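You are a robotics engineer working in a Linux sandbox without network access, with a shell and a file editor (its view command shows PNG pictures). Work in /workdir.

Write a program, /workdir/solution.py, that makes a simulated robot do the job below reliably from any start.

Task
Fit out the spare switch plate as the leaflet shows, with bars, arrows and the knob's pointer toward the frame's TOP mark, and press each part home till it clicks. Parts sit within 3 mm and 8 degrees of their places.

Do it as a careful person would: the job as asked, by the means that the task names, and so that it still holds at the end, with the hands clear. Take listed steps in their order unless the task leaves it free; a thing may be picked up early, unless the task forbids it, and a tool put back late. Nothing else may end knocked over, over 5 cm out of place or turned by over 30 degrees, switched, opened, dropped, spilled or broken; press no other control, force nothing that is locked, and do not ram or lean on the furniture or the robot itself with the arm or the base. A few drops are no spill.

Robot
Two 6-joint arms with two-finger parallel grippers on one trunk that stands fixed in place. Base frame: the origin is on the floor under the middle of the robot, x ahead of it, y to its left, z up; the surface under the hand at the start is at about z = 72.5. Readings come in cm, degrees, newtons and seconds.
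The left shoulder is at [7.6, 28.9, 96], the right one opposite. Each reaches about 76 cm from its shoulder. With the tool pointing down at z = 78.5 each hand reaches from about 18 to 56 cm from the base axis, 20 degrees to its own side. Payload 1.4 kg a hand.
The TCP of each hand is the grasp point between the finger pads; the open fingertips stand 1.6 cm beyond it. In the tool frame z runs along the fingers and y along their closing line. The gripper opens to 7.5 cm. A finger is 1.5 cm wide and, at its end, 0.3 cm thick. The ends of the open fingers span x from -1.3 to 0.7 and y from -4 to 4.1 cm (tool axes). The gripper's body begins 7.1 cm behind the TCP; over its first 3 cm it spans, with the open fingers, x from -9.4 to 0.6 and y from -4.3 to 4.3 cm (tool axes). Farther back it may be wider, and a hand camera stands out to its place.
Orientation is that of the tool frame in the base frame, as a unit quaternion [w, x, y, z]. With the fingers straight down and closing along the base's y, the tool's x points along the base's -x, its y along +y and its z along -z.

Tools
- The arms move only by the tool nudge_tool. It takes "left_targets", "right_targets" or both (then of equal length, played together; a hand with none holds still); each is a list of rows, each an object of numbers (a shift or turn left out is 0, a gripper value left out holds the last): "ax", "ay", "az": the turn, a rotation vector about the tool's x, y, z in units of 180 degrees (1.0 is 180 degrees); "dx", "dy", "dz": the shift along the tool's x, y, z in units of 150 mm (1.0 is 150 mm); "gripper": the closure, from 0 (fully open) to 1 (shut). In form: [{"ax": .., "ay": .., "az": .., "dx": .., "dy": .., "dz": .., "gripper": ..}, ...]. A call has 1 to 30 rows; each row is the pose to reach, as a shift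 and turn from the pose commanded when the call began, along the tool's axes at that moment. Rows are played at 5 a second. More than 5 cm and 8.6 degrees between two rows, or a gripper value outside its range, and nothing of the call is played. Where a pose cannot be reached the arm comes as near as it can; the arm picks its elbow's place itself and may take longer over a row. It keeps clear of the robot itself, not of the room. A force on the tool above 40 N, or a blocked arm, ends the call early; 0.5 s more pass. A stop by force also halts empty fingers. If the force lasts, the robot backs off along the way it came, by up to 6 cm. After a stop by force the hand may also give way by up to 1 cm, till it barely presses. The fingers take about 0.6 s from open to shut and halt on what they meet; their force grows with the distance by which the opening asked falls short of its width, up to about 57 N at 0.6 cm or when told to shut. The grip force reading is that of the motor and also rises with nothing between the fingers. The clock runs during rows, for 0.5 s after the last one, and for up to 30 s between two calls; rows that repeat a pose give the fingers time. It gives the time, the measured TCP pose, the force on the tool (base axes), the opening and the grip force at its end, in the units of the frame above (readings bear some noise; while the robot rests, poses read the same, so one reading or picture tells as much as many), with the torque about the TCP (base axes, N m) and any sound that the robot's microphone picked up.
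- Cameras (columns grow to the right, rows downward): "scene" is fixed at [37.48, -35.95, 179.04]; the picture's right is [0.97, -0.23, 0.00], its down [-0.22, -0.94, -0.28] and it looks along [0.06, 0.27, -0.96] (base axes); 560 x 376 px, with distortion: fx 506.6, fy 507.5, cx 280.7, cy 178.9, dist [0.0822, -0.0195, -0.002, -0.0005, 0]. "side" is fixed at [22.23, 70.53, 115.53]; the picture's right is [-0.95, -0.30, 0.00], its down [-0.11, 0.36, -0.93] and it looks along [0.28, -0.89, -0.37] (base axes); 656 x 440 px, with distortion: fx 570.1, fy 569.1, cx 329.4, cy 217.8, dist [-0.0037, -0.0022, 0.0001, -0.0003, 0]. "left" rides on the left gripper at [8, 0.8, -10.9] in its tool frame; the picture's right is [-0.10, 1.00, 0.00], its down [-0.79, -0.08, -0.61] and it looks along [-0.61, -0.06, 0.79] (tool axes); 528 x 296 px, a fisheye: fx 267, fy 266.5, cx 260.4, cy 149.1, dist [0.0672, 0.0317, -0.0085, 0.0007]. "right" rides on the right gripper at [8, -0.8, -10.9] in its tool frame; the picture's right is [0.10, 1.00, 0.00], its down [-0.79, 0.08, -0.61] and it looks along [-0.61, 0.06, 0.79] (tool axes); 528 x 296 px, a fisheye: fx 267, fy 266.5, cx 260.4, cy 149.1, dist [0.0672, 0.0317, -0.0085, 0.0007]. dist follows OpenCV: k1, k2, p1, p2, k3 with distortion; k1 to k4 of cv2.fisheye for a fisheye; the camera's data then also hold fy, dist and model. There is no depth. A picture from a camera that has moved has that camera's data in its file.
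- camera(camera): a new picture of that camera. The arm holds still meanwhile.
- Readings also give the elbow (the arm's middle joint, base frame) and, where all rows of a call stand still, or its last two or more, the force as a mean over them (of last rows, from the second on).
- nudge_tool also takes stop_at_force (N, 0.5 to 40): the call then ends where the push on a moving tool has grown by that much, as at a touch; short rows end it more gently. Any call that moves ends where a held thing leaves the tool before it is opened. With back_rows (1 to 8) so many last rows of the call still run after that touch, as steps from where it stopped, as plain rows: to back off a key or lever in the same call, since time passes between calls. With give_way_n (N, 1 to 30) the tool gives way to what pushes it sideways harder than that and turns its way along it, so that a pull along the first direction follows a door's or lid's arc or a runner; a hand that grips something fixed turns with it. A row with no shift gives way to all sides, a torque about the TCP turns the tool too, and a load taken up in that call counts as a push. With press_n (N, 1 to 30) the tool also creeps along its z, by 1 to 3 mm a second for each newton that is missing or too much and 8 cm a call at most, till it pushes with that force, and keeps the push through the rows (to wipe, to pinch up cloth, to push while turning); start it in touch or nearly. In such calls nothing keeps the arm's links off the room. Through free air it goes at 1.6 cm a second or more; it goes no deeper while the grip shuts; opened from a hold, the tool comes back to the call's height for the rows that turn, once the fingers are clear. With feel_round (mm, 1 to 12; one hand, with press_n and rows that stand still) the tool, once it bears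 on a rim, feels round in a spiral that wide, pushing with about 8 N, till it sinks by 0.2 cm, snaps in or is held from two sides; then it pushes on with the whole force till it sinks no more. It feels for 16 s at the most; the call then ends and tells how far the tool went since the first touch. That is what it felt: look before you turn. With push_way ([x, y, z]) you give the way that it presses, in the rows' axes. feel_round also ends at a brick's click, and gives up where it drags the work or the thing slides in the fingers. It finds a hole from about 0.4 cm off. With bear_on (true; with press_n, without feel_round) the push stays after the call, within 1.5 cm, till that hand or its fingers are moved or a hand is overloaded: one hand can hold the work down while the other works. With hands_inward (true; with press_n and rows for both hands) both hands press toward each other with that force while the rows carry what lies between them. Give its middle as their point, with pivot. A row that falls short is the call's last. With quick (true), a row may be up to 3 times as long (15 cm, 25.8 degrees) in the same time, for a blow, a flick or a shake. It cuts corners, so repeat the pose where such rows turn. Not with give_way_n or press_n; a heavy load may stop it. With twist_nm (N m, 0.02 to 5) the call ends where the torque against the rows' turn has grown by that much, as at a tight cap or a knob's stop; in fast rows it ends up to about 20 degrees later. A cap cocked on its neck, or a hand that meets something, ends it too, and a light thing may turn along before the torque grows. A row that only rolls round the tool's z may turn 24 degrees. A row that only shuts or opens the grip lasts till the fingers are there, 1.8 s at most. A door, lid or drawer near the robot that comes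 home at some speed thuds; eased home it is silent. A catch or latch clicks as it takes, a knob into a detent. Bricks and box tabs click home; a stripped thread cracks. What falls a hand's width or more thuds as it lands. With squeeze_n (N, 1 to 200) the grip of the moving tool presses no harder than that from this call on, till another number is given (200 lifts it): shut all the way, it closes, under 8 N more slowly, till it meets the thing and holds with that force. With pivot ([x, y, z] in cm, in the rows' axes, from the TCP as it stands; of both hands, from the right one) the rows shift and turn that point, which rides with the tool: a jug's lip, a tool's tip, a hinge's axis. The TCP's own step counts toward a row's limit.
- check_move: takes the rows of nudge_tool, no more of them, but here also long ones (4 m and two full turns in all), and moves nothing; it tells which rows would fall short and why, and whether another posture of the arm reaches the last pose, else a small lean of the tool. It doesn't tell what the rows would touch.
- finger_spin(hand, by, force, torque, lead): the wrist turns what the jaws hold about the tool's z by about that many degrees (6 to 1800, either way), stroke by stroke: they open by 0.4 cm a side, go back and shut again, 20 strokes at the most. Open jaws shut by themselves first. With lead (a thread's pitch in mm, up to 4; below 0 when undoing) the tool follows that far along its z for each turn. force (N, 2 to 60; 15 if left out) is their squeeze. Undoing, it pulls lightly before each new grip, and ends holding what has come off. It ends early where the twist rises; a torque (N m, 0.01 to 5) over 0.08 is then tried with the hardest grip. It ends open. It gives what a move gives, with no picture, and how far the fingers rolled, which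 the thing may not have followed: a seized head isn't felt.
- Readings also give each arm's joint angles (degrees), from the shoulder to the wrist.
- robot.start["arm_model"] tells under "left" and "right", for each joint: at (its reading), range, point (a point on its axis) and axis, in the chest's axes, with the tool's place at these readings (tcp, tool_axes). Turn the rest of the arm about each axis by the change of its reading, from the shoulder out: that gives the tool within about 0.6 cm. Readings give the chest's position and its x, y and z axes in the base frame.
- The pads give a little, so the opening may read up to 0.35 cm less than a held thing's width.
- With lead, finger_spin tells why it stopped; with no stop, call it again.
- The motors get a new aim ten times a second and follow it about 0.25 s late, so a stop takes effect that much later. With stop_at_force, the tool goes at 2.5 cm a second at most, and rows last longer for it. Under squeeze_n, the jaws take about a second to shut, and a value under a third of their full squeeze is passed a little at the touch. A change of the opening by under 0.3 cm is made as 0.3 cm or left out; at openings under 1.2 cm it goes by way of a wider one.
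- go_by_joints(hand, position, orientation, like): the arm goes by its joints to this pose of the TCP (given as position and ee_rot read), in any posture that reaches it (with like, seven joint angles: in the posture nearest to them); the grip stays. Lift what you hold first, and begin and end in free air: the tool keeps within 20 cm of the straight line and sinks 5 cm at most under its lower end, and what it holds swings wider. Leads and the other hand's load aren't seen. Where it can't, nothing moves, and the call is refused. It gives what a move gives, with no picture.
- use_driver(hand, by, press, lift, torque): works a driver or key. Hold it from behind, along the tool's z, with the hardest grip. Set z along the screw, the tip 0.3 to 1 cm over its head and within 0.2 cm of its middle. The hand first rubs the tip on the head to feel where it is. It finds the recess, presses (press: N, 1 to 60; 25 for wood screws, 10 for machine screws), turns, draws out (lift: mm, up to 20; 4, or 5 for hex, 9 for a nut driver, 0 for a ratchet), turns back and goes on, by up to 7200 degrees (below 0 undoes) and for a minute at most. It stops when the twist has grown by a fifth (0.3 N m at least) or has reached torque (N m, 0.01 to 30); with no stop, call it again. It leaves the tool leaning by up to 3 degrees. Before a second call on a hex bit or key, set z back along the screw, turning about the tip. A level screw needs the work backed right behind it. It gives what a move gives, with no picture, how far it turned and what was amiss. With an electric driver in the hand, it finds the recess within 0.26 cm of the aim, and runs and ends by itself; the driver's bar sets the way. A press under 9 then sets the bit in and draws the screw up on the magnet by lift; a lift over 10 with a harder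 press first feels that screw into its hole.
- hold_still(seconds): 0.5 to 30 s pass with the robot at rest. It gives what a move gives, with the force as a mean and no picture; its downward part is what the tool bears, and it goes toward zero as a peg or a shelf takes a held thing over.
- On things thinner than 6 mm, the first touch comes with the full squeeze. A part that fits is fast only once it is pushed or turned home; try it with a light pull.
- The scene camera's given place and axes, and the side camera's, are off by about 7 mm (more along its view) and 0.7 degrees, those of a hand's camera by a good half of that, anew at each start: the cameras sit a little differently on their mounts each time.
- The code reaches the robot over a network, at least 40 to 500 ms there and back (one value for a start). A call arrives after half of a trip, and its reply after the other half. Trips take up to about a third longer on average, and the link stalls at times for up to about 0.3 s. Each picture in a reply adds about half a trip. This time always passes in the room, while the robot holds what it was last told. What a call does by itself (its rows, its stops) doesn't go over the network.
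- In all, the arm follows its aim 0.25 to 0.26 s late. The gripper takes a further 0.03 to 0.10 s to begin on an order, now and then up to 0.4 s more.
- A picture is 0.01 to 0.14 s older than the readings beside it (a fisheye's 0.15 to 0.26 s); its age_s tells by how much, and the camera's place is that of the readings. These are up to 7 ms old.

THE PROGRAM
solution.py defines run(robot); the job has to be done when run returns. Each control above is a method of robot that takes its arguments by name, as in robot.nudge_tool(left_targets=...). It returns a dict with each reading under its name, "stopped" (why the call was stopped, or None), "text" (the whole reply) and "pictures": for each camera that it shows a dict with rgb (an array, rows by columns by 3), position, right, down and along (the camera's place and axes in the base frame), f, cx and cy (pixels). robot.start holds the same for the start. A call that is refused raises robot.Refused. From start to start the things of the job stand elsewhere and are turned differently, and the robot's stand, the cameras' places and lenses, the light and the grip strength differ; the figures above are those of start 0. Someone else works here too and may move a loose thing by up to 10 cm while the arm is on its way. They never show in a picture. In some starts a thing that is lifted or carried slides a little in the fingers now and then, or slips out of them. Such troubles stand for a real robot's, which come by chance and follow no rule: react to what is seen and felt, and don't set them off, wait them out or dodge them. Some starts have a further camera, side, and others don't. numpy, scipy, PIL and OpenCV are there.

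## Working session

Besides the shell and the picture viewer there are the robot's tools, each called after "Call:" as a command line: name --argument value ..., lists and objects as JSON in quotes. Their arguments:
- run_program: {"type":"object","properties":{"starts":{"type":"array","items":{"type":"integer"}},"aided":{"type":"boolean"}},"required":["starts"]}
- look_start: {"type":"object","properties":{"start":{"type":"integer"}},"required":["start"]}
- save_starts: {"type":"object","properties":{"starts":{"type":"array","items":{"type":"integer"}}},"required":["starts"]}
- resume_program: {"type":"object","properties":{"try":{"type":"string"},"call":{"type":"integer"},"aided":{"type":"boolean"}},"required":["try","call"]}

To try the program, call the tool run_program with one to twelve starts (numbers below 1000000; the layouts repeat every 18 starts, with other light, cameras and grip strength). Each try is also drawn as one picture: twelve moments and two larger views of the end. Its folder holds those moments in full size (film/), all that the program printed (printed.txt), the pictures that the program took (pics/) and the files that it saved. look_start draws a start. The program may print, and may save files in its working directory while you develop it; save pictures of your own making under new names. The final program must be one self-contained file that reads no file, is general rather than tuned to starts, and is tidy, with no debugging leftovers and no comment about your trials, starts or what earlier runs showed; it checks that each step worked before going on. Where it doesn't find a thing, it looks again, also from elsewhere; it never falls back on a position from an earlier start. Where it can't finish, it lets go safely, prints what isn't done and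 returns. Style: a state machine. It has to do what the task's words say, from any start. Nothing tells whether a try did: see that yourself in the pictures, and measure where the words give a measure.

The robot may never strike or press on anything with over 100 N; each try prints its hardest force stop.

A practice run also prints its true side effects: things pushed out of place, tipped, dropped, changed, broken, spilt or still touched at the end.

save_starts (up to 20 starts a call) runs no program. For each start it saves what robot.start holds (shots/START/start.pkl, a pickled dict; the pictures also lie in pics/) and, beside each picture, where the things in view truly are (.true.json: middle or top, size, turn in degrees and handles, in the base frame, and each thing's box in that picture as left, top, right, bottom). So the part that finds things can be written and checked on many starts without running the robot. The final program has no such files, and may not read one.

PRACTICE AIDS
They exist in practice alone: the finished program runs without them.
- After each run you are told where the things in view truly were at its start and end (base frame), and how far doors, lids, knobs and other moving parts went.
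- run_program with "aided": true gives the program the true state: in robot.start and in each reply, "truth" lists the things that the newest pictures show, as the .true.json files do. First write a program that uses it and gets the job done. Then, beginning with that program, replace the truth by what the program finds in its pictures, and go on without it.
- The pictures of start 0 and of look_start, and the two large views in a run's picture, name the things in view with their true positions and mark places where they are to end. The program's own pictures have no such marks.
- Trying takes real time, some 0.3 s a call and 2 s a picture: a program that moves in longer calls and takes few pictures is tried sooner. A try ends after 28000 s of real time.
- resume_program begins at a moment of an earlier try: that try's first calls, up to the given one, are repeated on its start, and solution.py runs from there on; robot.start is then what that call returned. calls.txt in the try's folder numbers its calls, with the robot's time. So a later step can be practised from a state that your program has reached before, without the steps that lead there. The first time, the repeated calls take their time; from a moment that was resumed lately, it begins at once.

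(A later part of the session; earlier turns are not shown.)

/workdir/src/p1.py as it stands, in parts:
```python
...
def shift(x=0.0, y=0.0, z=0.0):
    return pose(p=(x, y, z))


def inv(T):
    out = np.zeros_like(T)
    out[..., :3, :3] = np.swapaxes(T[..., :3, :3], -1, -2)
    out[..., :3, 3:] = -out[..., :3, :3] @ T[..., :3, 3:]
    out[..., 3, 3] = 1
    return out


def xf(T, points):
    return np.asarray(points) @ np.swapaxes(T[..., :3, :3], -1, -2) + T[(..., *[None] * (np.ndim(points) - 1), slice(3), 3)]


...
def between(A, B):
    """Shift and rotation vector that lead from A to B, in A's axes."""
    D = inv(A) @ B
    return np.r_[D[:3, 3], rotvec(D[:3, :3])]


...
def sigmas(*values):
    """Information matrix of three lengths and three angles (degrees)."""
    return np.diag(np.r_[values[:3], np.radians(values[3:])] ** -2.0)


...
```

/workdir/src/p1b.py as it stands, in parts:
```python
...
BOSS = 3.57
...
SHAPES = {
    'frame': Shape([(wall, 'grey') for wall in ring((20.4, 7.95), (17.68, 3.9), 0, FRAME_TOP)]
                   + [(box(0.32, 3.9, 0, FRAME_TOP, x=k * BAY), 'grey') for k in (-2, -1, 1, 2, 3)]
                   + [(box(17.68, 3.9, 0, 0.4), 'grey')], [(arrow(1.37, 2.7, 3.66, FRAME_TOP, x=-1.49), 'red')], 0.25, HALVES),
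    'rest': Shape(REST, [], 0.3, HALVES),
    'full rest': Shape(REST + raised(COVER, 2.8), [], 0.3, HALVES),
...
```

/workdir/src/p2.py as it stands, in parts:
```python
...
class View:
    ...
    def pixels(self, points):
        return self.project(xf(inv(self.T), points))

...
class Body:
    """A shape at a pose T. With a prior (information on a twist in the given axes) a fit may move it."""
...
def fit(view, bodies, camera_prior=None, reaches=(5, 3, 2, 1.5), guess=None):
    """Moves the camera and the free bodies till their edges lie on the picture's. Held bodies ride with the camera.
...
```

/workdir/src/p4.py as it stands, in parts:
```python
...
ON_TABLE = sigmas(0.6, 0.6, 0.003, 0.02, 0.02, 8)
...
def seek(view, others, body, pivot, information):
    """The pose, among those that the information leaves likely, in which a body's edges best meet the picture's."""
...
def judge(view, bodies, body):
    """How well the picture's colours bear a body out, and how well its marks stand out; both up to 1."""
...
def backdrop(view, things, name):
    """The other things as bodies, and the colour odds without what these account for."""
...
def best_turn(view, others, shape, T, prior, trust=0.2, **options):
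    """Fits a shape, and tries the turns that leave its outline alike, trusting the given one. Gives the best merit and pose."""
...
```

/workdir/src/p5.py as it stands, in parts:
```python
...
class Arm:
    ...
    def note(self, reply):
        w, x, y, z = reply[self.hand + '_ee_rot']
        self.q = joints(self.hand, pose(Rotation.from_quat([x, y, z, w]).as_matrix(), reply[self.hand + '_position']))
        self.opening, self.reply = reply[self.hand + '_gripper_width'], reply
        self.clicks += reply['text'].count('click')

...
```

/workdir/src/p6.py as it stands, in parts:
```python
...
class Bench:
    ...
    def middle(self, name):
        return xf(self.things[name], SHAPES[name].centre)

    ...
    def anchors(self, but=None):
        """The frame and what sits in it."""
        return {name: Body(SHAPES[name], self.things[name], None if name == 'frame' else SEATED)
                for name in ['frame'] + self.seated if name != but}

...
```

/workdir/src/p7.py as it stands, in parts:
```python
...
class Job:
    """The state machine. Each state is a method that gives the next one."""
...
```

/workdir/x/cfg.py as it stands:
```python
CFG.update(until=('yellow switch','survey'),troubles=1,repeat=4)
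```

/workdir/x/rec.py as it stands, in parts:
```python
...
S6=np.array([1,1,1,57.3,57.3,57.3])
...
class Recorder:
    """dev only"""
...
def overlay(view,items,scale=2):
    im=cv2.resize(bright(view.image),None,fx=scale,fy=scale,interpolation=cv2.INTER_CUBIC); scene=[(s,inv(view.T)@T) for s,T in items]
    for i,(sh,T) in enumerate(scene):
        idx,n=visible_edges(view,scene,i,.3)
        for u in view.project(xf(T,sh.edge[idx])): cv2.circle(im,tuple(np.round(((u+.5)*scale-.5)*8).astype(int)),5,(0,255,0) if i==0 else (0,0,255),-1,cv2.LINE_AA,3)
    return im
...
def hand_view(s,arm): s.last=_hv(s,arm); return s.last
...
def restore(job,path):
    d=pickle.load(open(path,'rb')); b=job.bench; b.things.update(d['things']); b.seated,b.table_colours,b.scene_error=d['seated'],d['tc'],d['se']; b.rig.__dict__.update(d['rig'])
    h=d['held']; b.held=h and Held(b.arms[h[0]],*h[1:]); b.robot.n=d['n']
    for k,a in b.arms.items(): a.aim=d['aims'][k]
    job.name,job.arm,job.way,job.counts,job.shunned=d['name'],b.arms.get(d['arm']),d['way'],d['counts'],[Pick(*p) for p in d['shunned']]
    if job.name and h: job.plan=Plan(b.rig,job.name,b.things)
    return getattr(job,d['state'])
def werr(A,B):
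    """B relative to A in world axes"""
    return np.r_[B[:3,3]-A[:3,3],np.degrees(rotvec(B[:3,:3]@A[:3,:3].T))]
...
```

Call:
run_program --starts '[0]'

```text
start 0: the program ran to its end; ended at 263 s after 164 calls; force stops 0; side effects: none; picture: runs/015_start0/film.png
truly, at the start (base frame, cm): socket module middle [68.8, -11.0, 74.1], turned -146.0 degrees; fan regulator middle [50.2, 25.3, 74.5], turned 58.0 degrees; blank module middle [50.5, -18.2, 73.5], turned 106.0 degrees; blue switch module middle [31.9, -9.7, 73.5], turned 118.0 degrees; blue barred rocker middle [61.3, -34.3, 74.6], turned -75.0 degrees; yellow switch module middle [59.7, -16.2, 73.5], turned -145.0 degrees; yellow barred rocker middle [58.6, -24.2, 74.6], turned -75.0 degrees; red switch module middle [37.7, -25.4, 73.5], turned -12.0 degrees; red barred rocker middle [59.9, -29.3, 74.6], turned -75.0 degrees; regulator knob middle [39.6, -0.6, 73.2], turned -130.0 degrees; socket guard middle [47.3, -36.2, 73.6], turned -168.0 degrees; plate cover middle [63.3, 7.1, 75.7], turned -81.0 degrees; cover rest middle [63.3, 7.1, 73.9], turned -81.0 degrees; cream towel middle [61.4, -58.7, 74.3], its own corners [[50.8, -63.3, 73.0], [60.0, -66.4, 73.0], [73.3, -70.0, 72.9], [52.8, -59.1, 78.2]], 32% lying open
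truly, at the end (base frame, cm): socket module middle [48.0, 14.5, 75.7], turned -90.0 degrees; fan regulator middle [48.0, 7.8, 76.2], turned -89.0 degrees; blank module middle [50.5, -18.2, 73.5], turned 106.0 degrees; blue switch module middle [31.0, 0.3, 74.3], turned -58.0 degrees; blue barred rocker middle [61.3, -34.3, 74.6], turned -75.0 degrees; yellow switch module middle [59.7, -16.2, 73.5], turned -145.0 degrees; yellow barred rocker middle [58.6, -24.2, 74.6], turned -75.0 degrees; red switch module middle [37.7, -25.4, 73.5], turned -12.0 degrees; red barred rocker middle [59.9, -29.3, 74.6], turned -75.0 degrees; regulator knob middle [39.6, -0.6, 73.2], turned -130.0 degrees; socket guard middle [47.3, -36.2, 73.6], turned -168.0 degrees; plate cover middle [63.3, 7.1, 75.7], turned -81.0 degrees; rocker board middle [59.9, -29.3, 73.5], turned -75.0 degrees; cover rest middle [63.3, 7.1, 73.9], turned -81.0 degrees
  8.77 77.04] [-5.7, 4.1, 11.3] 0
    press 15.0 [47.24  8.77 76.98] [3.0, -0.1, 13.5] 0
    press 18.0 [47.27  8.88 76.91] [4.1, -2.7, 15.6] 0
    ODD 104 {'heard': 'snap'}
    press 21.0 [47.25  8.83 76.8 ] [2.3, -0.4, 20.7] 0
    press 24.0 [47.23  8.87 76.71] [-0.7, 0.7, 22.8] 0
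    press 27.0 [47.01  8.95 76.52] [2.4, -0.9, 24.3] 0
    press 30.0 [46.92  8.92 76.28] [0.1, 0.5, 27.9] 0
[109 t=164 cpu=15] regulator check
    inspect regulator 0.95 0.92 197 [-0.05  0.03  0.08  0.11  0.68  0.63]
[111 t=165 cpu=16] regulator choose
[111 t=165 cpu=16] blue switch survey
    recheck yellow rocker:0.68/0.02 blank:0.72/0.01 red rocker:0.72/0.01 blue rocker:0.76/0.03
[112 t=165 cpu=16] blue switch look
    observe blue switch [('blue switch', 0.85), ('blue switch', 0.85), ('blue rocker', 0.52)]
[114 t=168 cpu=17] blue switch grasp
    pick right 4.47 [ 21.05  37.66 115.4   34.58  41.35 -97.94] [-0.03  0.    2.4 ] [ 0.71  0.   -0.71]
    observe blue switch [('blue switch', 0.86)]
blue switch: the fingers do not get round it
[120 t=187 cpu=18] blue switch recover
[121 t=188 cpu=18] blue switch survey
    recheck yellow rocker:0.68/0.01 red rocker:0.72/0.02 blue rocker:0.76/0.01 yellow switch:0.8/0.01
[122 t=188 cpu=18] blue switch look
    observe blue switch [('blue switch', 0.76), ('blue switch', 0.76), ('blue rocker', 0.53)]
[124 t=191 cpu=19] blue switch grasp
    pick right 4.47 [  27.51   36.06  113.65   38.97   25.71 -104.65] [0.06 0.   2.49] [ 0.87  0.   -0.5 ]
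    observe blue switch [('blue switch', 0.84)]
    gripped [-0.09 -0.13 -0.22] 4.39
[131 t=202 cpu=20] blue switch carry
    held [0.64, 0.64] [ 0.12 -0.04 -0.33 -1.33  0.37 -0.93] 4.39
    held [0.81] [-0.04  0.04  0.15  1.15 -1.22  0.5 ] 4.39
[134 t=208 cpu=20] blue switch set_down
[139 t=214 cpu=20] blue switch look
    observe blue switch [('blue switch', 0.53), ('blue switch', 0.5), ('blue rocker', 0.21)]
[141 t=216 cpu=21] blue switch grasp
    pick left 4.47 [-51.7   47.66  88.54  41.82  -0.17   6.04] [-0.05 -0.    1.89] [ 0.  0. -1.]
    observe blue switch [('blue switch', 0.45)]
[144 t=229 cpu=22] blue switch survey
    recheck yellow rocker:0.67/0.0 blank:0.68/0.01 red rocker:0.69/0.01 yellow rocker:0.71/0.03
    blue switch 0.7717974332887299
[147 t=235 cpu=23] blue switch look
    observe blue switch [('blue switch', 0.46), ('blue switch', 0.43), ('blue rocker', 0.17)]
[149 t=241 cpu=23] blue switch sweep
    blue switch 0.7585291650141059
[164 t=263 cpu=24] blue switch look
STOPPED
```

```bash
cd /workdir; head -75 runs/015_start0/printed.txt | cut -c1-220; cat mont.py | head -20
```

```text
[0 t=0 cpu=1] None calibrate
    full rest 0.911002442247049
    frame 0.8828268731452161
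    full board 0.8321332542800903
    guard 0.9148240151735433
    blue switch 0.8829840685301972
    blue rocker 0.7717193645564262
    yellow switch 0.7917436421462578
    yellow rocker 0.6953430338892074
    red switch 0.8988677347483627
    red rocker 0.7246011049482558
    socket 0.8749600441640782
    regulator 0.9836509907876957
    blank 0.7109530569925503
    knob 0.9602262939725602
[32 t=55 cpu=7] None choose
[32 t=55 cpu=7] socket survey
    recheck yellow rocker:0.69/0.01 red rocker:0.7/0.01 blank:0.72/0.03 blue rocker:0.79/0.02
[33 t=55 cpu=8] socket look
    observe socket [('socket', 0.69), ('socket', 0.68), ('regulator', 0.34), ('blank', 0.35), ('knob', 0.1)]
[35 t=58 cpu=9] socket grasp
    pick right 4.47 [ 13.35  78.3   37.22  22.93  15.67 -12.94] [-0.6  -0.    2.25] [-0.71 -0.   -0.71]
    observe socket [('socket', 0.81)]
    gripped [ 0.    0.18 -0.04] 4.47
[42 t=70 cpu=10] socket carry
    held [0.72] [-0.    0.07  0.32  0.56 -0.09 -1.35] 4.47
    held [0.71] [ 0.01 -0.   -0.02  0.21 -0.32  0.3 ] 4.47
[45 t=74 cpu=10] socket insert
    watch True 0.91 94 [('frame', 0.66, 163)]
    watch True 0.9 124 [('frame', 0.7, 195)]
    hover [ 0.06 -0.44 -0.4  -0.77 -0.73  0.97]
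    in [-0.35 -0.11  0.77  0.57  0.32 -0.05] [0.3, 2.1, 0.7]
    watch True 0.88 50 [('frame', 0.8, 270)]
    seen [-0.03  0.03  0.93  0.79 -0.13 -0.67]
[53 t=86 cpu=11] socket press
    tips left [-20.32  49.71  76.44  44.1    0.42  -5.15]
    inspect socket 0.91 0.87 174 [-0.05  0.03  0.19  0.4   0.41  0.05]
    press 3.0 [47.83 16.08 77.3 ] [-7.8, 2.6, 3.6] 0
    press 6.0 [47.84 16.09 77.27] [6.6, -2.3, 5.5] 0
    press 9.0 [47.8  16.06 77.18] [-2.8, -0.1, 8.3] 0
    press 12.0 [47.75 15.98 77.12] [3.8, -1.4, 12.0] 0
    press 15.0 [47.71 15.97 77.05] [0.2, -0.8, 14.0] 0
    ODD 65 {'heard': 'snap'}
    press 18.0 [47.67 15.91 76.92] [-4.6, 0.9, 17.5] 0
    press 21.0 [47.67 15.89 76.89] [2.5, 0.8, 20.3] 0
    press 24.0 [47.66 16.09 76.76] [0.8, -1.2, 23.5] 0
    press 27.0 [47.49 16.14 76.61] [1.1, 0.8, 24.8] 0
    press 30.0 [47.43 16.15 76.4 ] [1.2, -0.7, 28.9] 0
[71 t=113 cpu=11] socket check
    inspect socket 0.93 0.89 176 [-0.01  0.07  0.04  0.85  0.26  0.12]
[73 t=115 cpu=12] socket choose
[73 t=115 cpu=12] regulator survey
    recheck blank:0.71/0.01 yellow rocker:0.71/0.02 blue rocker:0.74/0.03 red rocker:0.74/0.02
[74 t=115 cpu=12] regulator look
    observe regulator [('regulator', 0.89), ('regulator', 0.89), ('blank', 0.2), ('knob', 0.24)]
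[76 t=117 cpu=13] regulator grasp
    pick left 4.47 [ -1.11  54.09  76.3   47.85  -0.33 -58.84] [0.05 0.   1.99] [-0.  0. -1.]
    observe regulator [('regulator', 0.92)]
    gripped [-0.03  0.1   0.15] 4.42
[82 t=128 cpu=14] regulator carry
    held [0.88] [ 0.   -0.03 -0.01 -0.26  0.27 -0.73] 4.42
    held [0.73] [ 0.01  0.07 -0.02  1.19 -0.11  0.62] 4.42
[85 t=134 cpu=15] regulator insert
    watch True 0.95 182 [('frame', 0.92, 189), ('socket', 0.96, 48)]
    watch True 0.9 188 [('frame', 0.89, 214), ('socket', 0.85, 67)]
    hover [ 0.   -0.05 -0.39 -0.26  0.04 -0.32]
    in [ 0.18  0.02  0.3  -0.28 -0.74 -0.13] [-8.1, 4.8, 0.0]
    watch True 0.89 113 [('frame', 0.89, 249), ('socket', 0.85, 81)]
    seen [ 0.06  0.01  0.29 -0.52 -0.79 -0.17]
[93 t=146 cpu=15] regulator press
    tips left [-31.07  54.44  67.13  52.41  -6.85  58.76]
    inspect regulator 0.95 0.92 196 [-0.08  0.03  0.2  -0.07  0.92  0.21]
    press 3.0 [47.39  8.84 77.31] [3.8, -1.9, 0.9] 0
    press 6.0 [47.31  8.81 77.2 ] [0.5, 0.5, 4.2] 0
    press 9.0 [47.3   8.8  77.12] [2.5, 0.0, 9.2] 0
import pickle,numpy as np,cv2,sys
def load(i): return pickle.load(open(f'shots/{i}/start.pkl','rb'))
for g in range(3):
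    ims=[]
    for i in range(g*6,g*6+6):
        s=load(i); p=s['pictures']['scene']['rgb']; print(i,p.shape,list(s['pictures']), s['left_position'], s['right_position'], s['chest position'], s['pictures']['scene']['position'], s['pictures']['left']['rgb'].shape)
        im=cv2.resize(p[...,::-1],(800,540),interpolation=cv2.INTER_CUBIC)
        cv2.putText(im,str(i),(10,30),0,1,(0,255,255),2)
        ims.append(im)
    cv2.imwrite(f'v/m{g}.png',np.vstack([np.hstack(ims[0:2]),np.hstack(ims[2:4]),np.hstack(ims[4:6])]))
```

```bash
cd /workdir; cat > mo.py <<'EOF'
import sys,glob,cv2,numpy as np
d=glob.glob(f'runs/{sys.argv[1]}*')[0]; ims=[]
for a in sys.argv[2:]:
    if a[0]=='p':
        f=sorted(glob.glob(f'{d}/pics/*{a[1:]}_*.png'))[0]; im=cv2.imread(f); im=(np.clip(im/255*1.4,0,1)**.75*255).astype(np.uint8); im=cv2.resize(im,None,fx=2,fy=2,interpolation=cv2.INTER_CUBIC)[:470,150:900]
    else: im=cv2.imread(f'{d}/o{int(a):04d}.jpg')
    if im is None: print('no',a); continue
    im=cv2.resize(im,(600,376),interpolation=cv2.INTER_AREA); cv2.putText(im,a,(5,22),0,.7,(0,255,255),2); ims.append(im)
while len(ims)%2 and len(ims)>1: ims.append(ims[0]*0)
cv2.imwrite('v/mo.jpg',np.vstack([np.hstack(ims[i:i+2]) for i in range(0,len(ims),2)]))
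EOF
ls runs/015_start0/*.jpg | sed 's/.*o0//; s/.jpg//' | tr '\n' ' '; python3 mo.py 015 48 50 117 132 141 127
```

```text
017 019 021 023 026 028 030 032 035 037 043 045 046 048 050 057 073 076 078 083 085 086 088 090 095 111 114 117 124 126 132 134 141 no 127[ WARN:0@0.028] global loadsave.cpp:275 findDecoder imread_('runs/015_start0/o0127.jpg'): can't open/read file: check file path/integrity
```

View /workdir/v/mo.jpg

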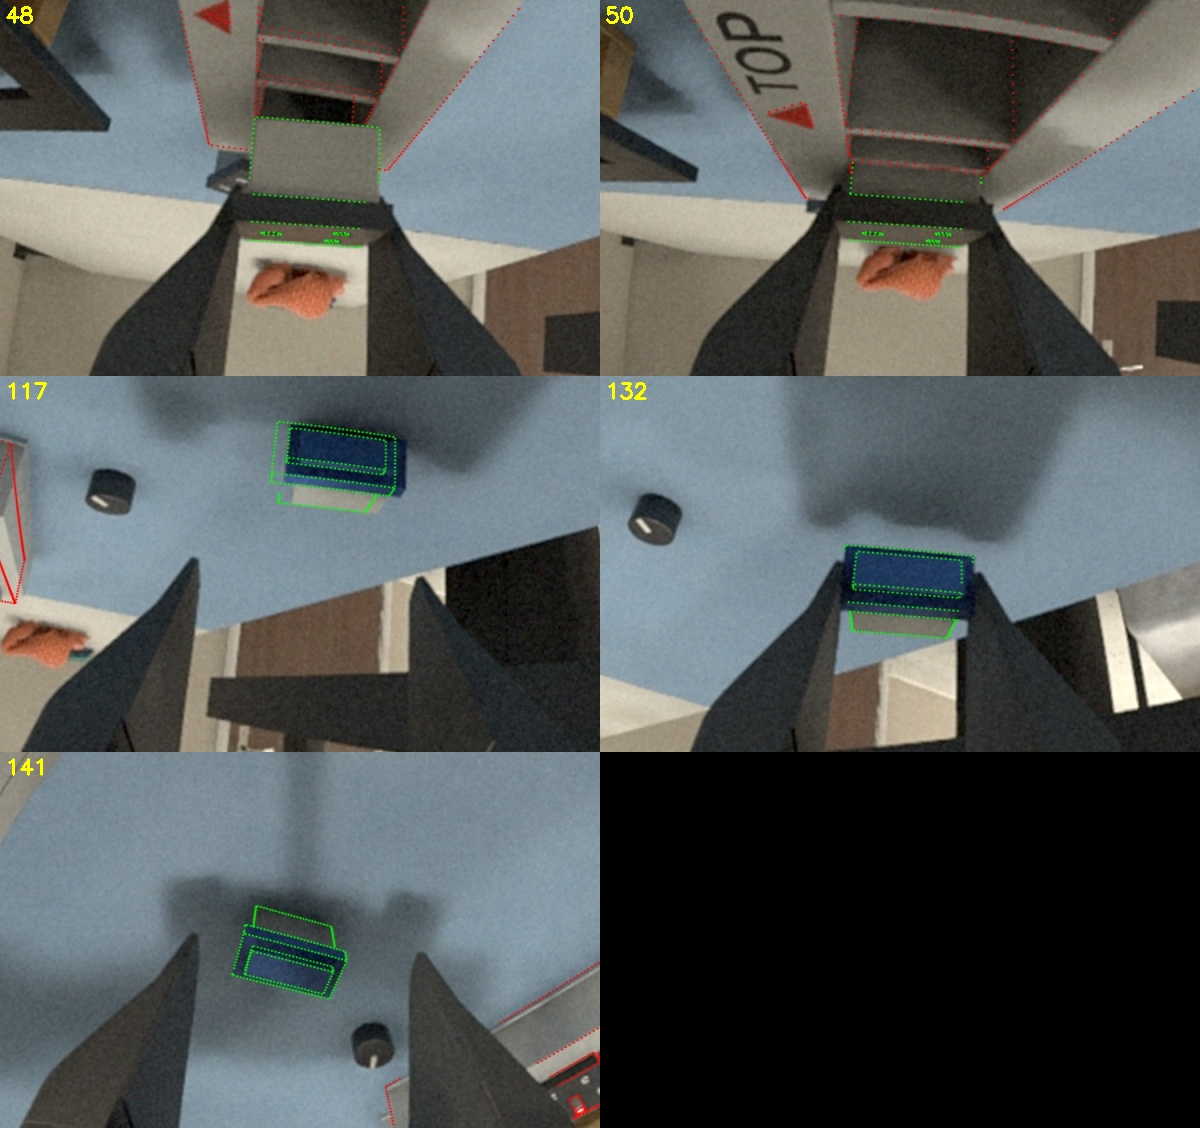

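```bash
cd /workdir; cat > off.py <<'EOF'
"""offline replay: job,state=load('015',114)"""
import glob,json,os,sys,pickle
for f in sorted(glob.glob('/workdir/src/p*.py'))+['/workdir/x/rec.py']: exec(compile(open(f).read(),f,'exec'))
os.makedirs('/tmp/off',exist_ok=True); os.chdir('/tmp/off')
def load_pic(f):
    d=json.load(open(f[:-4]+'.json')); d['rgb']=cv2.imread(f)[...,::-1].copy(); return d
class Offline:
    class Refused(Exception): pass
    def __init__(s,run,n):
        s.dir=glob.glob(f'/workdir/runs/{run}*')[0]; s.log=pickle.load(open(s.dir+'/rec.pkl','rb'))
        s.base=min(int(os.path.basename(f)[:-4]) for f in glob.glob(s.dir+'/st/*.pkl'))
        cams=[i for i,e in enumerate(s.log) if e[0]=='camera']; files=sorted(glob.glob(s.dir+'/pics/*.png'),key=lambda f:int(os.path.basename(f).split('_')[0]))[-len(cams):]
        s.files=dict(zip(cams,files)); s.k=n-s.base; s.start=next(e[2] for e in s.log[:s.k][::-1]+s.log if 'left_position' in e[2])
    def nudge_tool(s,**kw):
        if s.k>=len(s.log): raise Stop
        if s.log[s.k][0]!='camera': s.k+=1
        return next(e[2] for e in s.log[:s.k][::-1] if 'left_position' in e[2])
    def camera(s,camera):
        while s.log[s.k][0]!='camera': s.k+=1
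        s.k+=1; assert s.log[s.k-1][1]['camera']==camera; return {'pictures':{camera:load_pic(s.files[s.k-1])}}
def load(run,n):
    r=Offline(run,n); job=Job(Recorder(r)); return job,restore(job,f'{r.dir}/st/{n}.pkl')
def at(run,n):
    """job ready to take the picture of call n"""
    d=glob.glob(f'/workdir/runs/{run}*')[0]; m=max(k for k in (int(os.path.basename(f)[:-4]) for f in glob.glob(d+'/st/*.pkl')) if k<n)
    job,_=load(run,m); r=job.bench.robot.r; r.k=n-1-r.base; job.bench.robot.n=n-1
    for a in job.bench.arms.values(): a.note(next(e[2] for e in r.log[:r.k][::-1]+[(0,0,r.start)] if 'left_position' in e[2])); a.aim=a.q
    return job,job.bench,job.bench.arms.get(r.log[r.k][1]['camera'])
def show(view,items,f='/workdir/v/o.jpg'): cv2.imwrite(f,overlay(view,items))
EOF
cat > t14.py <<'EOF'
exec(open('/workdir/off.py').read())
job,b,arm=at('015',117); name='blue switch'
view=b.hand_view(arm); shape=SHAPES[name]; others,odds=backdrop(view,b.things,name)
print('camera sd',np.sqrt(np.diag(np.linalg.inv(view.prior)))*S6)
T=seek(view,others,Body(shape,b.things[name]),shift(*b.middle(name)),sigmas(.5,.5,.003,.02,.02,18/shape.radius)); print('seek',werr(b.things[name],T))
v,T2=best_turn(view,others,shape,T,ON_TABLE); print(v,werr(T,T2))
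body=Body(shape,T2,ON_TABLE); c=view.T
for reaches in ((4,),(4,3),(4,3,2,1.5)):
    view.T=c; body=Body(shape,T2,ON_TABLE); an=b.anchors(); fit(view,[body]+list(an.values()),view.prior,reaches); print(between(c,view.T)*S6,werr(T2,body.T),body.match,[(n,a.match,a.points) for n,a in an.items()])
for n in (141,144,149):
    job,b,arm=at('015',n); view=b.hand_view(arm); others,odds=backdrop(view,b.things,name)
    T=seek(view,others,Body(shape,b.things[name]),shift(*b.middle(name)),sigmas(.5,.5,.003,.02,.02,18/shape.radius)); body=Body(shape,T,ON_TABLE); fit(view,others+[body],view.prior/4,(4,2.5,1.5)); print(n,body.match,body.points,judge(view,others+[body],body))
    px=view.pixels(xf(body.T,np.array([[0,0,BOSS],[.9,0,1.2],[-.9,0,1.2],[0,4,0],[0,-4,0]]))).round().astype(int); t=view.tones[px[:,1],px[:,0]]; print(np.c_[t.mean(1),t[:,0]-t[:,2],t[:,1]-(t[:,0]+t[:,2])/2], view.image[px[:,1],px[:,0]])
EOF
python3 t14.py
```

```text
camera sd [0.23 0.14 0.17 0.35 0.28 0.48]
seek [-0.56 -0.3  -0.    0.04 -0.01 -1.24]
0.8575380873996519 [ 0.23  0.24 -0.    0.    0.    2.42]
[ 0.06  0.08 -0.02  0.09 -0.07  0.3 ] [ 0.08  0.03 -0.    0.    0.   -2.73] 0.6466165413533834 [('frame', np.float64(0.33163265306122447), 196), ('socket', np.float64(0.4174757281553398), 103), ('regulator', np.float64(0.4732824427480916), 131)]
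[ 0.11  0.09  0.03  0.05 -0.25  0.36] [ 0.05  0.08 -0.    0.    0.   -3.04] 0.6755725190839694 [('frame', np.float64(0.2766990291262136), 206), ('socket', np.float64(0.4270833333333333), 96), ('regulator', np.float64(0.5), 100)]
[ 0.07  0.09 -0.05  0.05 -0.16  0.37] [ 0.09  0.06 -0.    0.    0.   -3.04] 0.6771653543307087 [('frame', np.float64(0.28444444444444444), 225), ('socket', np.float64(0.45918367346938777), 98), ('regulator', np.float64(0.453781512605042), 119)]
141 0.6738197424892703 233 (np.float64(0.6458363214701307), 0.5)
[[-1.02 -0.5  -0.07]
 [-1.03  0.17  0.02]
 [-1.07 -0.54 -0.05]
 [-0.77  0.1   0.01]
 [-0.61  0.07 -0.01]] [[15. 26. 43.]
 [25. 29. 28.]
 [15. 27. 44.]
 [34. 40. 41.]
 [40. 47. 51.]]
144 0.6142322097378277 267 (np.float64(0.5626172150950879), 0.5)
[[-1.18 -0.81 -0.02]
 [-1.11  0.27 -0.03]
 [-1.14 -0.76 -0.03]
 [-0.48  0.05  0.  ]
 [-0.53  0.04  0.01]] [[12. 29. 57.]
 [30. 31. 32.]
 [12. 29. 57.]
 [58. 71. 79.]
 [52. 66. 73.]]
149 0.6082089552238806 268 (np.float64(0.5934488764280602), 0.5)
[[-1.23 -0.8  -0.05]
 [-1.05  0.25  0.02]
 [-1.06 -0.61 -0.07]
 [-0.45  0.02 -0.01]
 [-0.67  0.09  0.02]] [[12. 27. 55.]
 [31. 35. 34.]
 [20. 34. 61.]
 [57. 70. 82.]
 [46. 57. 61.]]
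```

```bash
cd /workdir; ls; wc -l src/*; cat build.sh go.sh
```

```text
__pycache__
base0.py
build.sh
cam8.pkl
camposes.pkl
colstat.py
dev.py
devfit.py
f1.py
f2.py
f3.py
finger.npy
fit_fingers.py
gb.pkl
gb.py
geo.py
go.sh
kin_test.py
ks.py
layouts.pkl
leaf.py
mkframes.py
mo.py
mont.py
mont2.py
mounts.pkl
o1.txt
o2.txt
off.py
pics
pr.py
runs
scenecam.pkl
shots
show.py
solution.py
src
start0
t1.py
t10.py
t11.py
t12.py
t13.py
t14.py
t2.py
t3.py
t4.py
t5.py
t6.py
t7.py
t8.py
t9.py
tp.py
tq.py
v
x
  218 src/p1.py
  102 src/p1b.py
  236 src/p2.py
  101 src/p3.py
  197 src/p4.py
  150 src/p5.py
  195 src/p5b.py
  248 src/p6.py
  231 src/p7.py
 1678 total
#!/bin/bash
# build.sh [extra files]: solution.py = src/p*.py + extras
cd /workdir; cat $(ls src/p*.py | LC_ALL=C sort) "$@" > solution.py; python3 -m py_compile solution.py && wc -l solution.py
#!/bin/bash
# go.sh "python dict items for CFG"
cd /workdir; echo "CFG.update($1)" > x/cfg.py; ./build.sh x/rec.py x/cfg.py; date
```

```bash
cd /workdir; cat src/p1.py src/p1b.py
```

```text
"""Fits out the spare switch plate, part by part, in the order of the leaflet.

Every part is a known solid. The scene camera finds it, a hand camera measures it by its edges,
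a planner chooses the grips (with set-downs where it has to be stood up, turned or handed over),
and it is steered into its place by sight and pressed till it clicks.
Lengths are in cm, poses are 4 x 4 matrices. A part's own y points to TOP and its z out of its face.
"""
import collections
import functools
import itertools

import cv2
import numpy as np
from scipy.optimize import linear_sum_assignment
from scipy.spatial import ConvexHull
from scipy.spatial.transform import Rotation

TABLE = 72.5
UP = np.array([0.0, 0.0, 1.0])

# Colours as logarithms, relative to the table's: the range of brightness and how softly it ends,
# the range of warmth, and greenness as a line in warmth.
MATERIALS = {
    'table': (-1.0, 0.3, 0.3, -0.04, 0.04, 0.0, 0.0),
    'mat': (-1.2, 0.0, 0.3, 0.1, 0.4, 0.27, 0.0),
    'wood': (-1.4, 0.2, 0.3, 0.58, 1.05, 0.0, 0.05),
    'black': (-3.0, -0.35, 0.5, 0.17, 0.4, -0.02, 0.0),
    'hole': (-3.0, -0.8, 0.3, 0.2, 0.7, 0.08, -0.35),
    'grey': (-0.3, 0.8, 0.9, 0.17, 0.4, 0.0, 0.0),
    'white': (0.0, 0.8, 0.45, 0.22, 0.43, 0.0, 0.0),
    'blue': (-1.6, 0.0, 0.3, -1.2, -0.25, -0.08, 0.0),
    'red': (-1.6, 0.2, 0.3, 0.65, 1.9, 0.03, -0.38),
    'yellow': (-1.2, 0.3, 0.3, 0.95, 2.5, -0.1, 0.3),
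}


# ---------------------------------------------------------------- poses

def pose(R=np.eye(3), p=(0, 0, 0)):
    T = np.tile(np.eye(4), np.broadcast_shapes(np.shape(R)[:-2], np.shape(p)[:-1]) + (1, 1))
    T[..., :3, :3], T[..., :3, 3] = R, p
    return T


def shift(x=0.0, y=0.0, z=0.0):
    return pose(p=(x, y, z))


def inv(T):
    out = np.zeros_like(T)
    out[..., :3, :3] = np.swapaxes(T[..., :3, :3], -1, -2)
    out[..., :3, 3:] = -out[..., :3, :3] @ T[..., :3, 3:]
    out[..., 3, 3] = 1
    return out


def xf(T, points):
    return np.asarray(points) @ np.swapaxes(T[..., :3, :3], -1, -2) + T[(..., *[None] * (np.ndim(points) - 1), slice(3), 3)]


def unit(v):
    return v / np.maximum(np.linalg.norm(v, axis=-1, keepdims=True), 1e-12)


def rot(vector):
    return Rotation.from_rotvec(vector).as_matrix()


def rotvec(R):
    return Rotation.from_matrix(R).as_rotvec()


def turn(axis, degrees):
    """Pose that turns about x, y or z; an array of angles gives an array of poses."""
    a = np.radians(degrees)
    i, j = {'x': (1, 2), 'y': (2, 0), 'z': (0, 1)}[axis]
    T = np.tile(np.eye(4), np.shape(a) + (1, 1))
    T[..., i, i] = T[..., j, j] = np.cos(a)
    T[..., j, i] = np.sin(a)
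    T[..., i, j] = -np.sin(a)
    return T


def twist(x):
    """Pose of a shift and a rotation vector."""
    return pose(rot(x[..., 3:]), x[..., :3])


def between(A, B):
    """Shift and rotation vector that lead from A to B, in A's axes."""
    D = inv(A) @ B
    return np.r_[D[:3, 3], rotvec(D[:3, :3])]


def apart(A, B):
    """Distance and angle (degrees) between two poses."""
    d = between(A, B)
    return np.linalg.norm(d[:3]), np.degrees(np.linalg.norm(d[3:]))


def align(a, b):
    """Smallest rotation that takes the direction a to b."""
    axis = np.cross(a, b)
    if np.linalg.norm(axis) < 1e-9:
        return np.eye(3) if np.dot(a, b) > 0 else rot(np.pi * unit(np.cross(a, [1, 0.01, 0])))
    return rot(unit(axis) * np.arctan2(np.linalg.norm(axis), np.dot(a, b)))


def about(point, R):
    """Pose that turns by R about a point."""
    return pose(R, point - R @ point)


def sigmas(*values):
    """Information matrix of three lengths and three angles (degrees)."""
    return np.diag(np.r_[values[:3], np.radians(values[3:])] ** -2.0)


# ---------------------------------------------------------------- shapes

def prism(outline, z0, z1):
    return np.array([[x, y, z] for x, y in outline for z in (z0, z1)], float)


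def box(width, length, z0, z1, x=0.0, y=0.0):
    return prism([(x + a * width / 2, y + b * length / 2) for a in (-1, 1) for b in (-1, 1)], z0, z1)


def disc(radius, z0, z1, x=0.0, y=0.0, sides=16):
    a = np.arange(sides) * 2 * np.pi / sides
    radius *= 2 / (1 + np.cos(np.pi / sides))
    return prism(np.c_[x + radius * np.cos(a), y + radius * np.sin(a)], z0, z1)


def arrow(width, y0, y1, z, x=0.0):
    return prism([(x - width / 2, y0), (x + width / 2, y0), (x, y1)], z, z + 0.003)


def ring(outer, inner, z0, z1):
    (L, W), (l, w) = outer, inner
    return ([box(L, (W - w) / 2, z0, z1, y=s * (W + w) / 4) for s in (1, -1)]
            + [box((L - l) / 2, w, z0, z1, x=s * (L + l) / 4) for s in (1, -1)])


class Shape:
    """Convex solids, each with its material, and points along their edges and on their faces."""

    def __init__(self, solids, marks=(), spacing=0.15, turns=(0,), usual=(0, 0, -1)):
        """turns: angles about z after which the outline is the same. usual: the side on which it mostly lies."""
        self.plain, self.turns, self.usual = len(solids), turns, usual
        self.solids = solids = list(solids) + list(marks)
        self.twins = turn('z', (0,) if marks else turns)
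        self.materials = np.array([list(MATERIALS).index(material) for _, material in solids])
        self.corners = np.vstack([corners for corners, _ in solids])
        self.low, self.high = self.corners.min(0), self.corners.max(0)
        self.centre = (self.low + self.high) / 2
        self.radius = np.linalg.norm(self.corners - self.centre, axis=1).max()
        planes, first, edges, facets = [], [], [], []
        for k, (corners, _) in enumerate(solids):
            hull = ConvexHull(corners)
            normals = hull.equations[:, :3]
            first.append(len(planes))
            planes += list(hull.equations[np.unique(hull.equations.round(4) + 0.0, axis=0, return_index=True)[1]])
            facets += [np.r_[corners[facet].ravel(), normal, k] for facet, normal in zip(hull.simplices, normals)]
            for i, c in itertools.product(range(len(normals)), range(3)):
                j = hull.neighbors[i, c]
                a, b = corners[np.delete(hull.simplices[i], c)]
                length = np.linalg.norm(b - a)
                if j > i and normals[i] @ normals[j] < 0.9999 and length > 0.06:
                    n = max(1, round(length / spacing))
                    edges += [np.r_[a + (b - a) * (t + 0.5) / n, (b - a) / length, normals[i], normals[j], k]
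                              for t in range(n)]
        self.planes, self.first, edges = np.array(planes), np.array(first), np.array(edges)
        self.edge, self.along, self.normals = edges[:, :3], edges[:, 3:6], edges[:, 6:12].reshape(-1, 2, 3)
        self.owner = edges[:, 12].astype(int)
        self.scatter(np.array(facets))

    def scatter(self, facets, count=500):
        """Spreads spots over the bare faces, more densely over the marks."""
        a, b, c = facets[:, :3], facets[:, 3:6], facets[:, 6:9]
        area = np.linalg.norm(np.cross(b - a, c - a), axis=1) * np.where(facets[:, 12] < self.plain, 1, 6)
        n = np.arange(count) + 0.5
        k = np.searchsorted(np.cumsum(area), n / count * area.sum())
        u, v = np.sqrt(n * 0.754878 % 1)[:, None], (n * 0.569840 % 1)[:, None]
        spots = a[k] + u * (b - a)[k] + u * v * (c - b)[k]
        bare = self.depth(spots + 0.002 * facets[k, 9:12]) > 0
        self.spots, self.spot_normals = spots[bare], facets[k[bare], 9:12]
        self.spot_materials = self.materials[facets[k[bare], 12].astype(int)]

    def depth(self, points):
        """About how far each point lies outside the shape."""
        return np.maximum.reduceat(points @ self.planes[:, :3].T + self.planes[:, 3], self.first, axis=1).min(1)

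    def cast(self, origin, rays):
        """Distance, solid and face normal that each ray meets first."""
        slope = rays @ self.planes[:, :3].T
        t = -(self.planes[:, :3] @ origin + self.planes[:, 3]) / np.where(np.abs(slope) < 1e-9, 1e-9, slope)
        entries = np.where(slope <= -1e-9, t, -1e9)
        enter = np.maximum.reduceat(entries, self.first, axis=1)
        leave = np.minimum.reduceat(np.where(slope > -1e-9, t, 1e9), self.first, axis=1)
        enter = np.where((enter < leave) & (enter > 0), enter, 1e9)
        depth = enter.min(1)
        return depth, enter.argmin(1), self.planes[np.abs(entries - depth[:, None]).argmin(1), :3]

    def rests(self):
        """The poses in which the shape can lie on the plane z = 0, the usual one first."""
        planes = ConvexHull(self.corners).equations
        heights = -(planes[:, :3] @ self.centre + planes[:, 3])
        feet = self.centre + planes[:, :3] * heights[:, None]
        stable = (feet @ planes[:, :3].T + planes[:, 3]).max(1) < 1e-6
        downs, poses = [], []
        for plane in sorted(planes[stable], key=lambda plane: -plane[:3] @ self.usual):
            if all(plane[:3] @ down < 0.8 for down in downs):
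                R = align(plane[:3], -UP)
                downs += list(self.twins[:, :3, :3] @ plane[:3])
                poses.append(pose(R, np.r_[-(R @ self.centre)[:2], -plane[3]]))
        return np.array(poses)


# ---------------------------------------------------------------- the things of the job

BAY = 2.25
FRAME_TOP = 3.95
BODY = 2.4
FACE = 3.17
BOSS = 3.57
SEAT = FRAME_TOP - BODY
HALVES, QUARTERS = (0, 180), (0, 90, 180, 270)
HOLES = [(0.0, 1.15, 0.33), (-0.94, -1.0, 0.25), (0.94, -1.0, 0.25)]


def module(bays, body, face):
    return [(box(bays * BAY - 0.48, 3.76, 0, BODY), body), (box(bays * BAY - 0.09, 4.47, BODY, FACE), face)]


def switch(colour):
    return Shape(module(1, 'grey', colour) + [(box(1.22, 3.52, FACE, BOSS), colour)], turns=HALVES, usual=(1, 0, 0))


def rocker(colour):
    return Shape([(box(2.1, 4.4, 0, 0.75), 'black')], [(box(1.74, 1.03, 0.75, 0.753, y=1.38), colour)], turns=HALVES)


def raised(solids, z):
    return [(corners + z * UP, material) for corners, material in solids]


COVER = [(rail, 'black') for rail in ring((24.5, 8.9), (18.26, 4.66), 0, 0.6)]
REST = [(box(13.2, 9.2, 0, 0.38), 'wood')] + [(box(1.2, 9.15, 0.38, 2.8, x=x), 'wood') for x in (-6, 6)]
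BOARD = [(box(15, 6.4, 0, 0.9), 'wood')] + [(box(1.05, 3.3, 0.9, 2.1, x=x), 'wood') for x in (-5.2, 0, 5.2)]
SHAPES = {
    'frame': Shape([(wall, 'grey') for wall in ring((20.4, 7.95), (17.68, 3.9), 0, FRAME_TOP)]
                   + [(box(0.32, 3.9, 0, FRAME_TOP, x=k * BAY), 'grey') for k in (-2, -1, 1, 2, 3)]
                   + [(box(17.68, 3.9, 0, 0.4), 'grey')], [(arrow(1.37, 2.7, 3.66, FRAME_TOP, x=-1.49), 'red')], 0.25, HALVES),
    'rest': Shape(REST, [], 0.3, HALVES),
    'full rest': Shape(REST + raised(COVER, 2.8), [], 0.3, HALVES),
    'board': Shape(BOARD, [], 0.3, HALVES),
    'full board': Shape(BOARD + [(box(2.1, 4.4, 1.68, 2.43, x=x), 'black') for x in (-5.2, 0, 5.2)], [], 0.3, HALVES),
    'cover': Shape(COVER, [], 0.25, HALVES),
    'socket': Shape(module(2, 'grey', 'black'), [(disc(r, FACE, FACE + 0.003, x, y, 12), 'hole') for x, y, r in HOLES],
                    turns=QUARTERS),
    'regulator': Shape(module(2, 'grey', 'black'), [(disc(0.3, FACE, 4.05, sides=12), 'grey'),
                                                    (arrow(0.72, 2.04, 1.38, FACE), 'white')], turns=QUARTERS),
    'blank': Shape(module(1, 'black', 'black'), turns=HALVES, usual=(1, 0, 0)),
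    'knob': Shape([(disc(1.18, 0, 1.48, sides=32), 'black')], [(box(0.3, 1.08, 1.48, 1.483, y=0.6), 'white')]),
    'guard': Shape([(disc(2.0, 0.65, 0.92, sides=40), 'white'), (box(2.1, 0.52, 0.92, 2.0), 'white')]
                   + [(disc(r - 0.03, 0, 0.65, x, y, 8), 'white') for x, y, r in HOLES], [(arrow(0.78, 0.88, 1.72, 0.92), 'red')]),
    **{colour + ' switch': switch(colour) for colour in ('blue', 'yellow', 'red')},
    **{colour + ' rocker': rocker(colour) for colour in ('blue', 'yellow', 'red')},
}

# How a part goes in: how far, how far above its place the fingers may let go of it, and its slant (degrees) and offset
# along x and y as it meets the rim. A slanted part dips in with one corner, and then slides till that corner bears.
# A part that goes over its seat has negative slants. Last, where the fingertips press it and how far they are apart.
Fit = collections.namedtuple('Fit', 'depth short slants offsets spots opening')
FITS = {
    'socket': Fit(BODY, 0.9, (4.5, 4.5), (0.3, 0.3), [(0, 0, FACE)], 0),
    'regulator': Fit(BODY, 0.9, (4.5, 4.5), (0.3, 0.3), [(0, 0, FACE)], 2.0),
    'switch': Fit(BODY, 0.9, (7, 4.5), (0.13, 0.3), [(0, 0, BOSS)], 0),
    'blank': Fit(BODY, 0.9, (7, 4.5), (0.2, 0.3), [(0, 0, FACE)], 0),
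    'cover': Fit(FACE - BODY, 0.6, (0, -5), (0, 0.4), [(0, -3.3, 0.6), (0, 3.3, 0.6), (-9.9, 0, 0.6), (9.9, 0, 0.6)], 0),
    'rocker': Fit(BOSS - FACE, 0.1, (-6, -3), (0.15, 0.25), [(0, 0, 0.75)], 0),
    'guard': Fit(0.65, 0.1, (3, 3), (0.1, 0.1), [(0, 0, 0.92)], 1.8),
    'knob': Fit(0.88, 0.1, (-5, -5), (0.1, 0.1), [(0, 0, 1.48)], 0),
}

# The leaflet's order. Each part has the thing that it sits on, and its place there.
LEAFLET = {
    'socket': ('frame', shift(-3 * BAY, 0, SEAT)),
    'regulator': ('frame', shift(0, 0, SEAT)),
    'blue switch': ('frame', shift(-1.5 * BAY, 0, SEAT)),
    'yellow switch': ('frame', shift(1.5 * BAY, 0, SEAT)),
    'red switch': ('frame', shift(2.5 * BAY, 0, SEAT)),
    'blank': ('frame', shift(3.5 * BAY, 0, SEAT)),
    'cover': ('frame', shift(z=FRAME_TOP)),
    'blue rocker': ('blue switch', shift(z=FACE)),
    'yellow rocker': ('yellow switch', shift(z=FACE)),
    'red rocker': ('red switch', shift(z=FACE)),
    'guard': ('socket', shift(z=FACE - 0.65)),
    'knob': ('regulator', shift(z=FACE)),
}


def kind(name):
    return name.split()[-1]


def seat_of(name, things):
    base, place = LEAFLET[name]
    return things[base] @ place


def way_in(name, side):
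    """A part's poses, from its seat's: above the rim, on it, slid along it, and in. It comes from one side along y."""
    depth, short, slants, offsets, _, _ = FITS[kind(name)]
    along = np.sign(offsets) * (1, side)
    slant = pose(rot(np.radians([slants[1] * side, -slants[0], 0])))
    return np.array([shift(*along * offsets, depth + 1.6) @ slant, shift(*along * offsets, depth - 0.6) @ slant,
                     shift(*-0.9 * along, depth - 0.7) @ slant, shift(*-0.3 * along, short - 0.8)])
```

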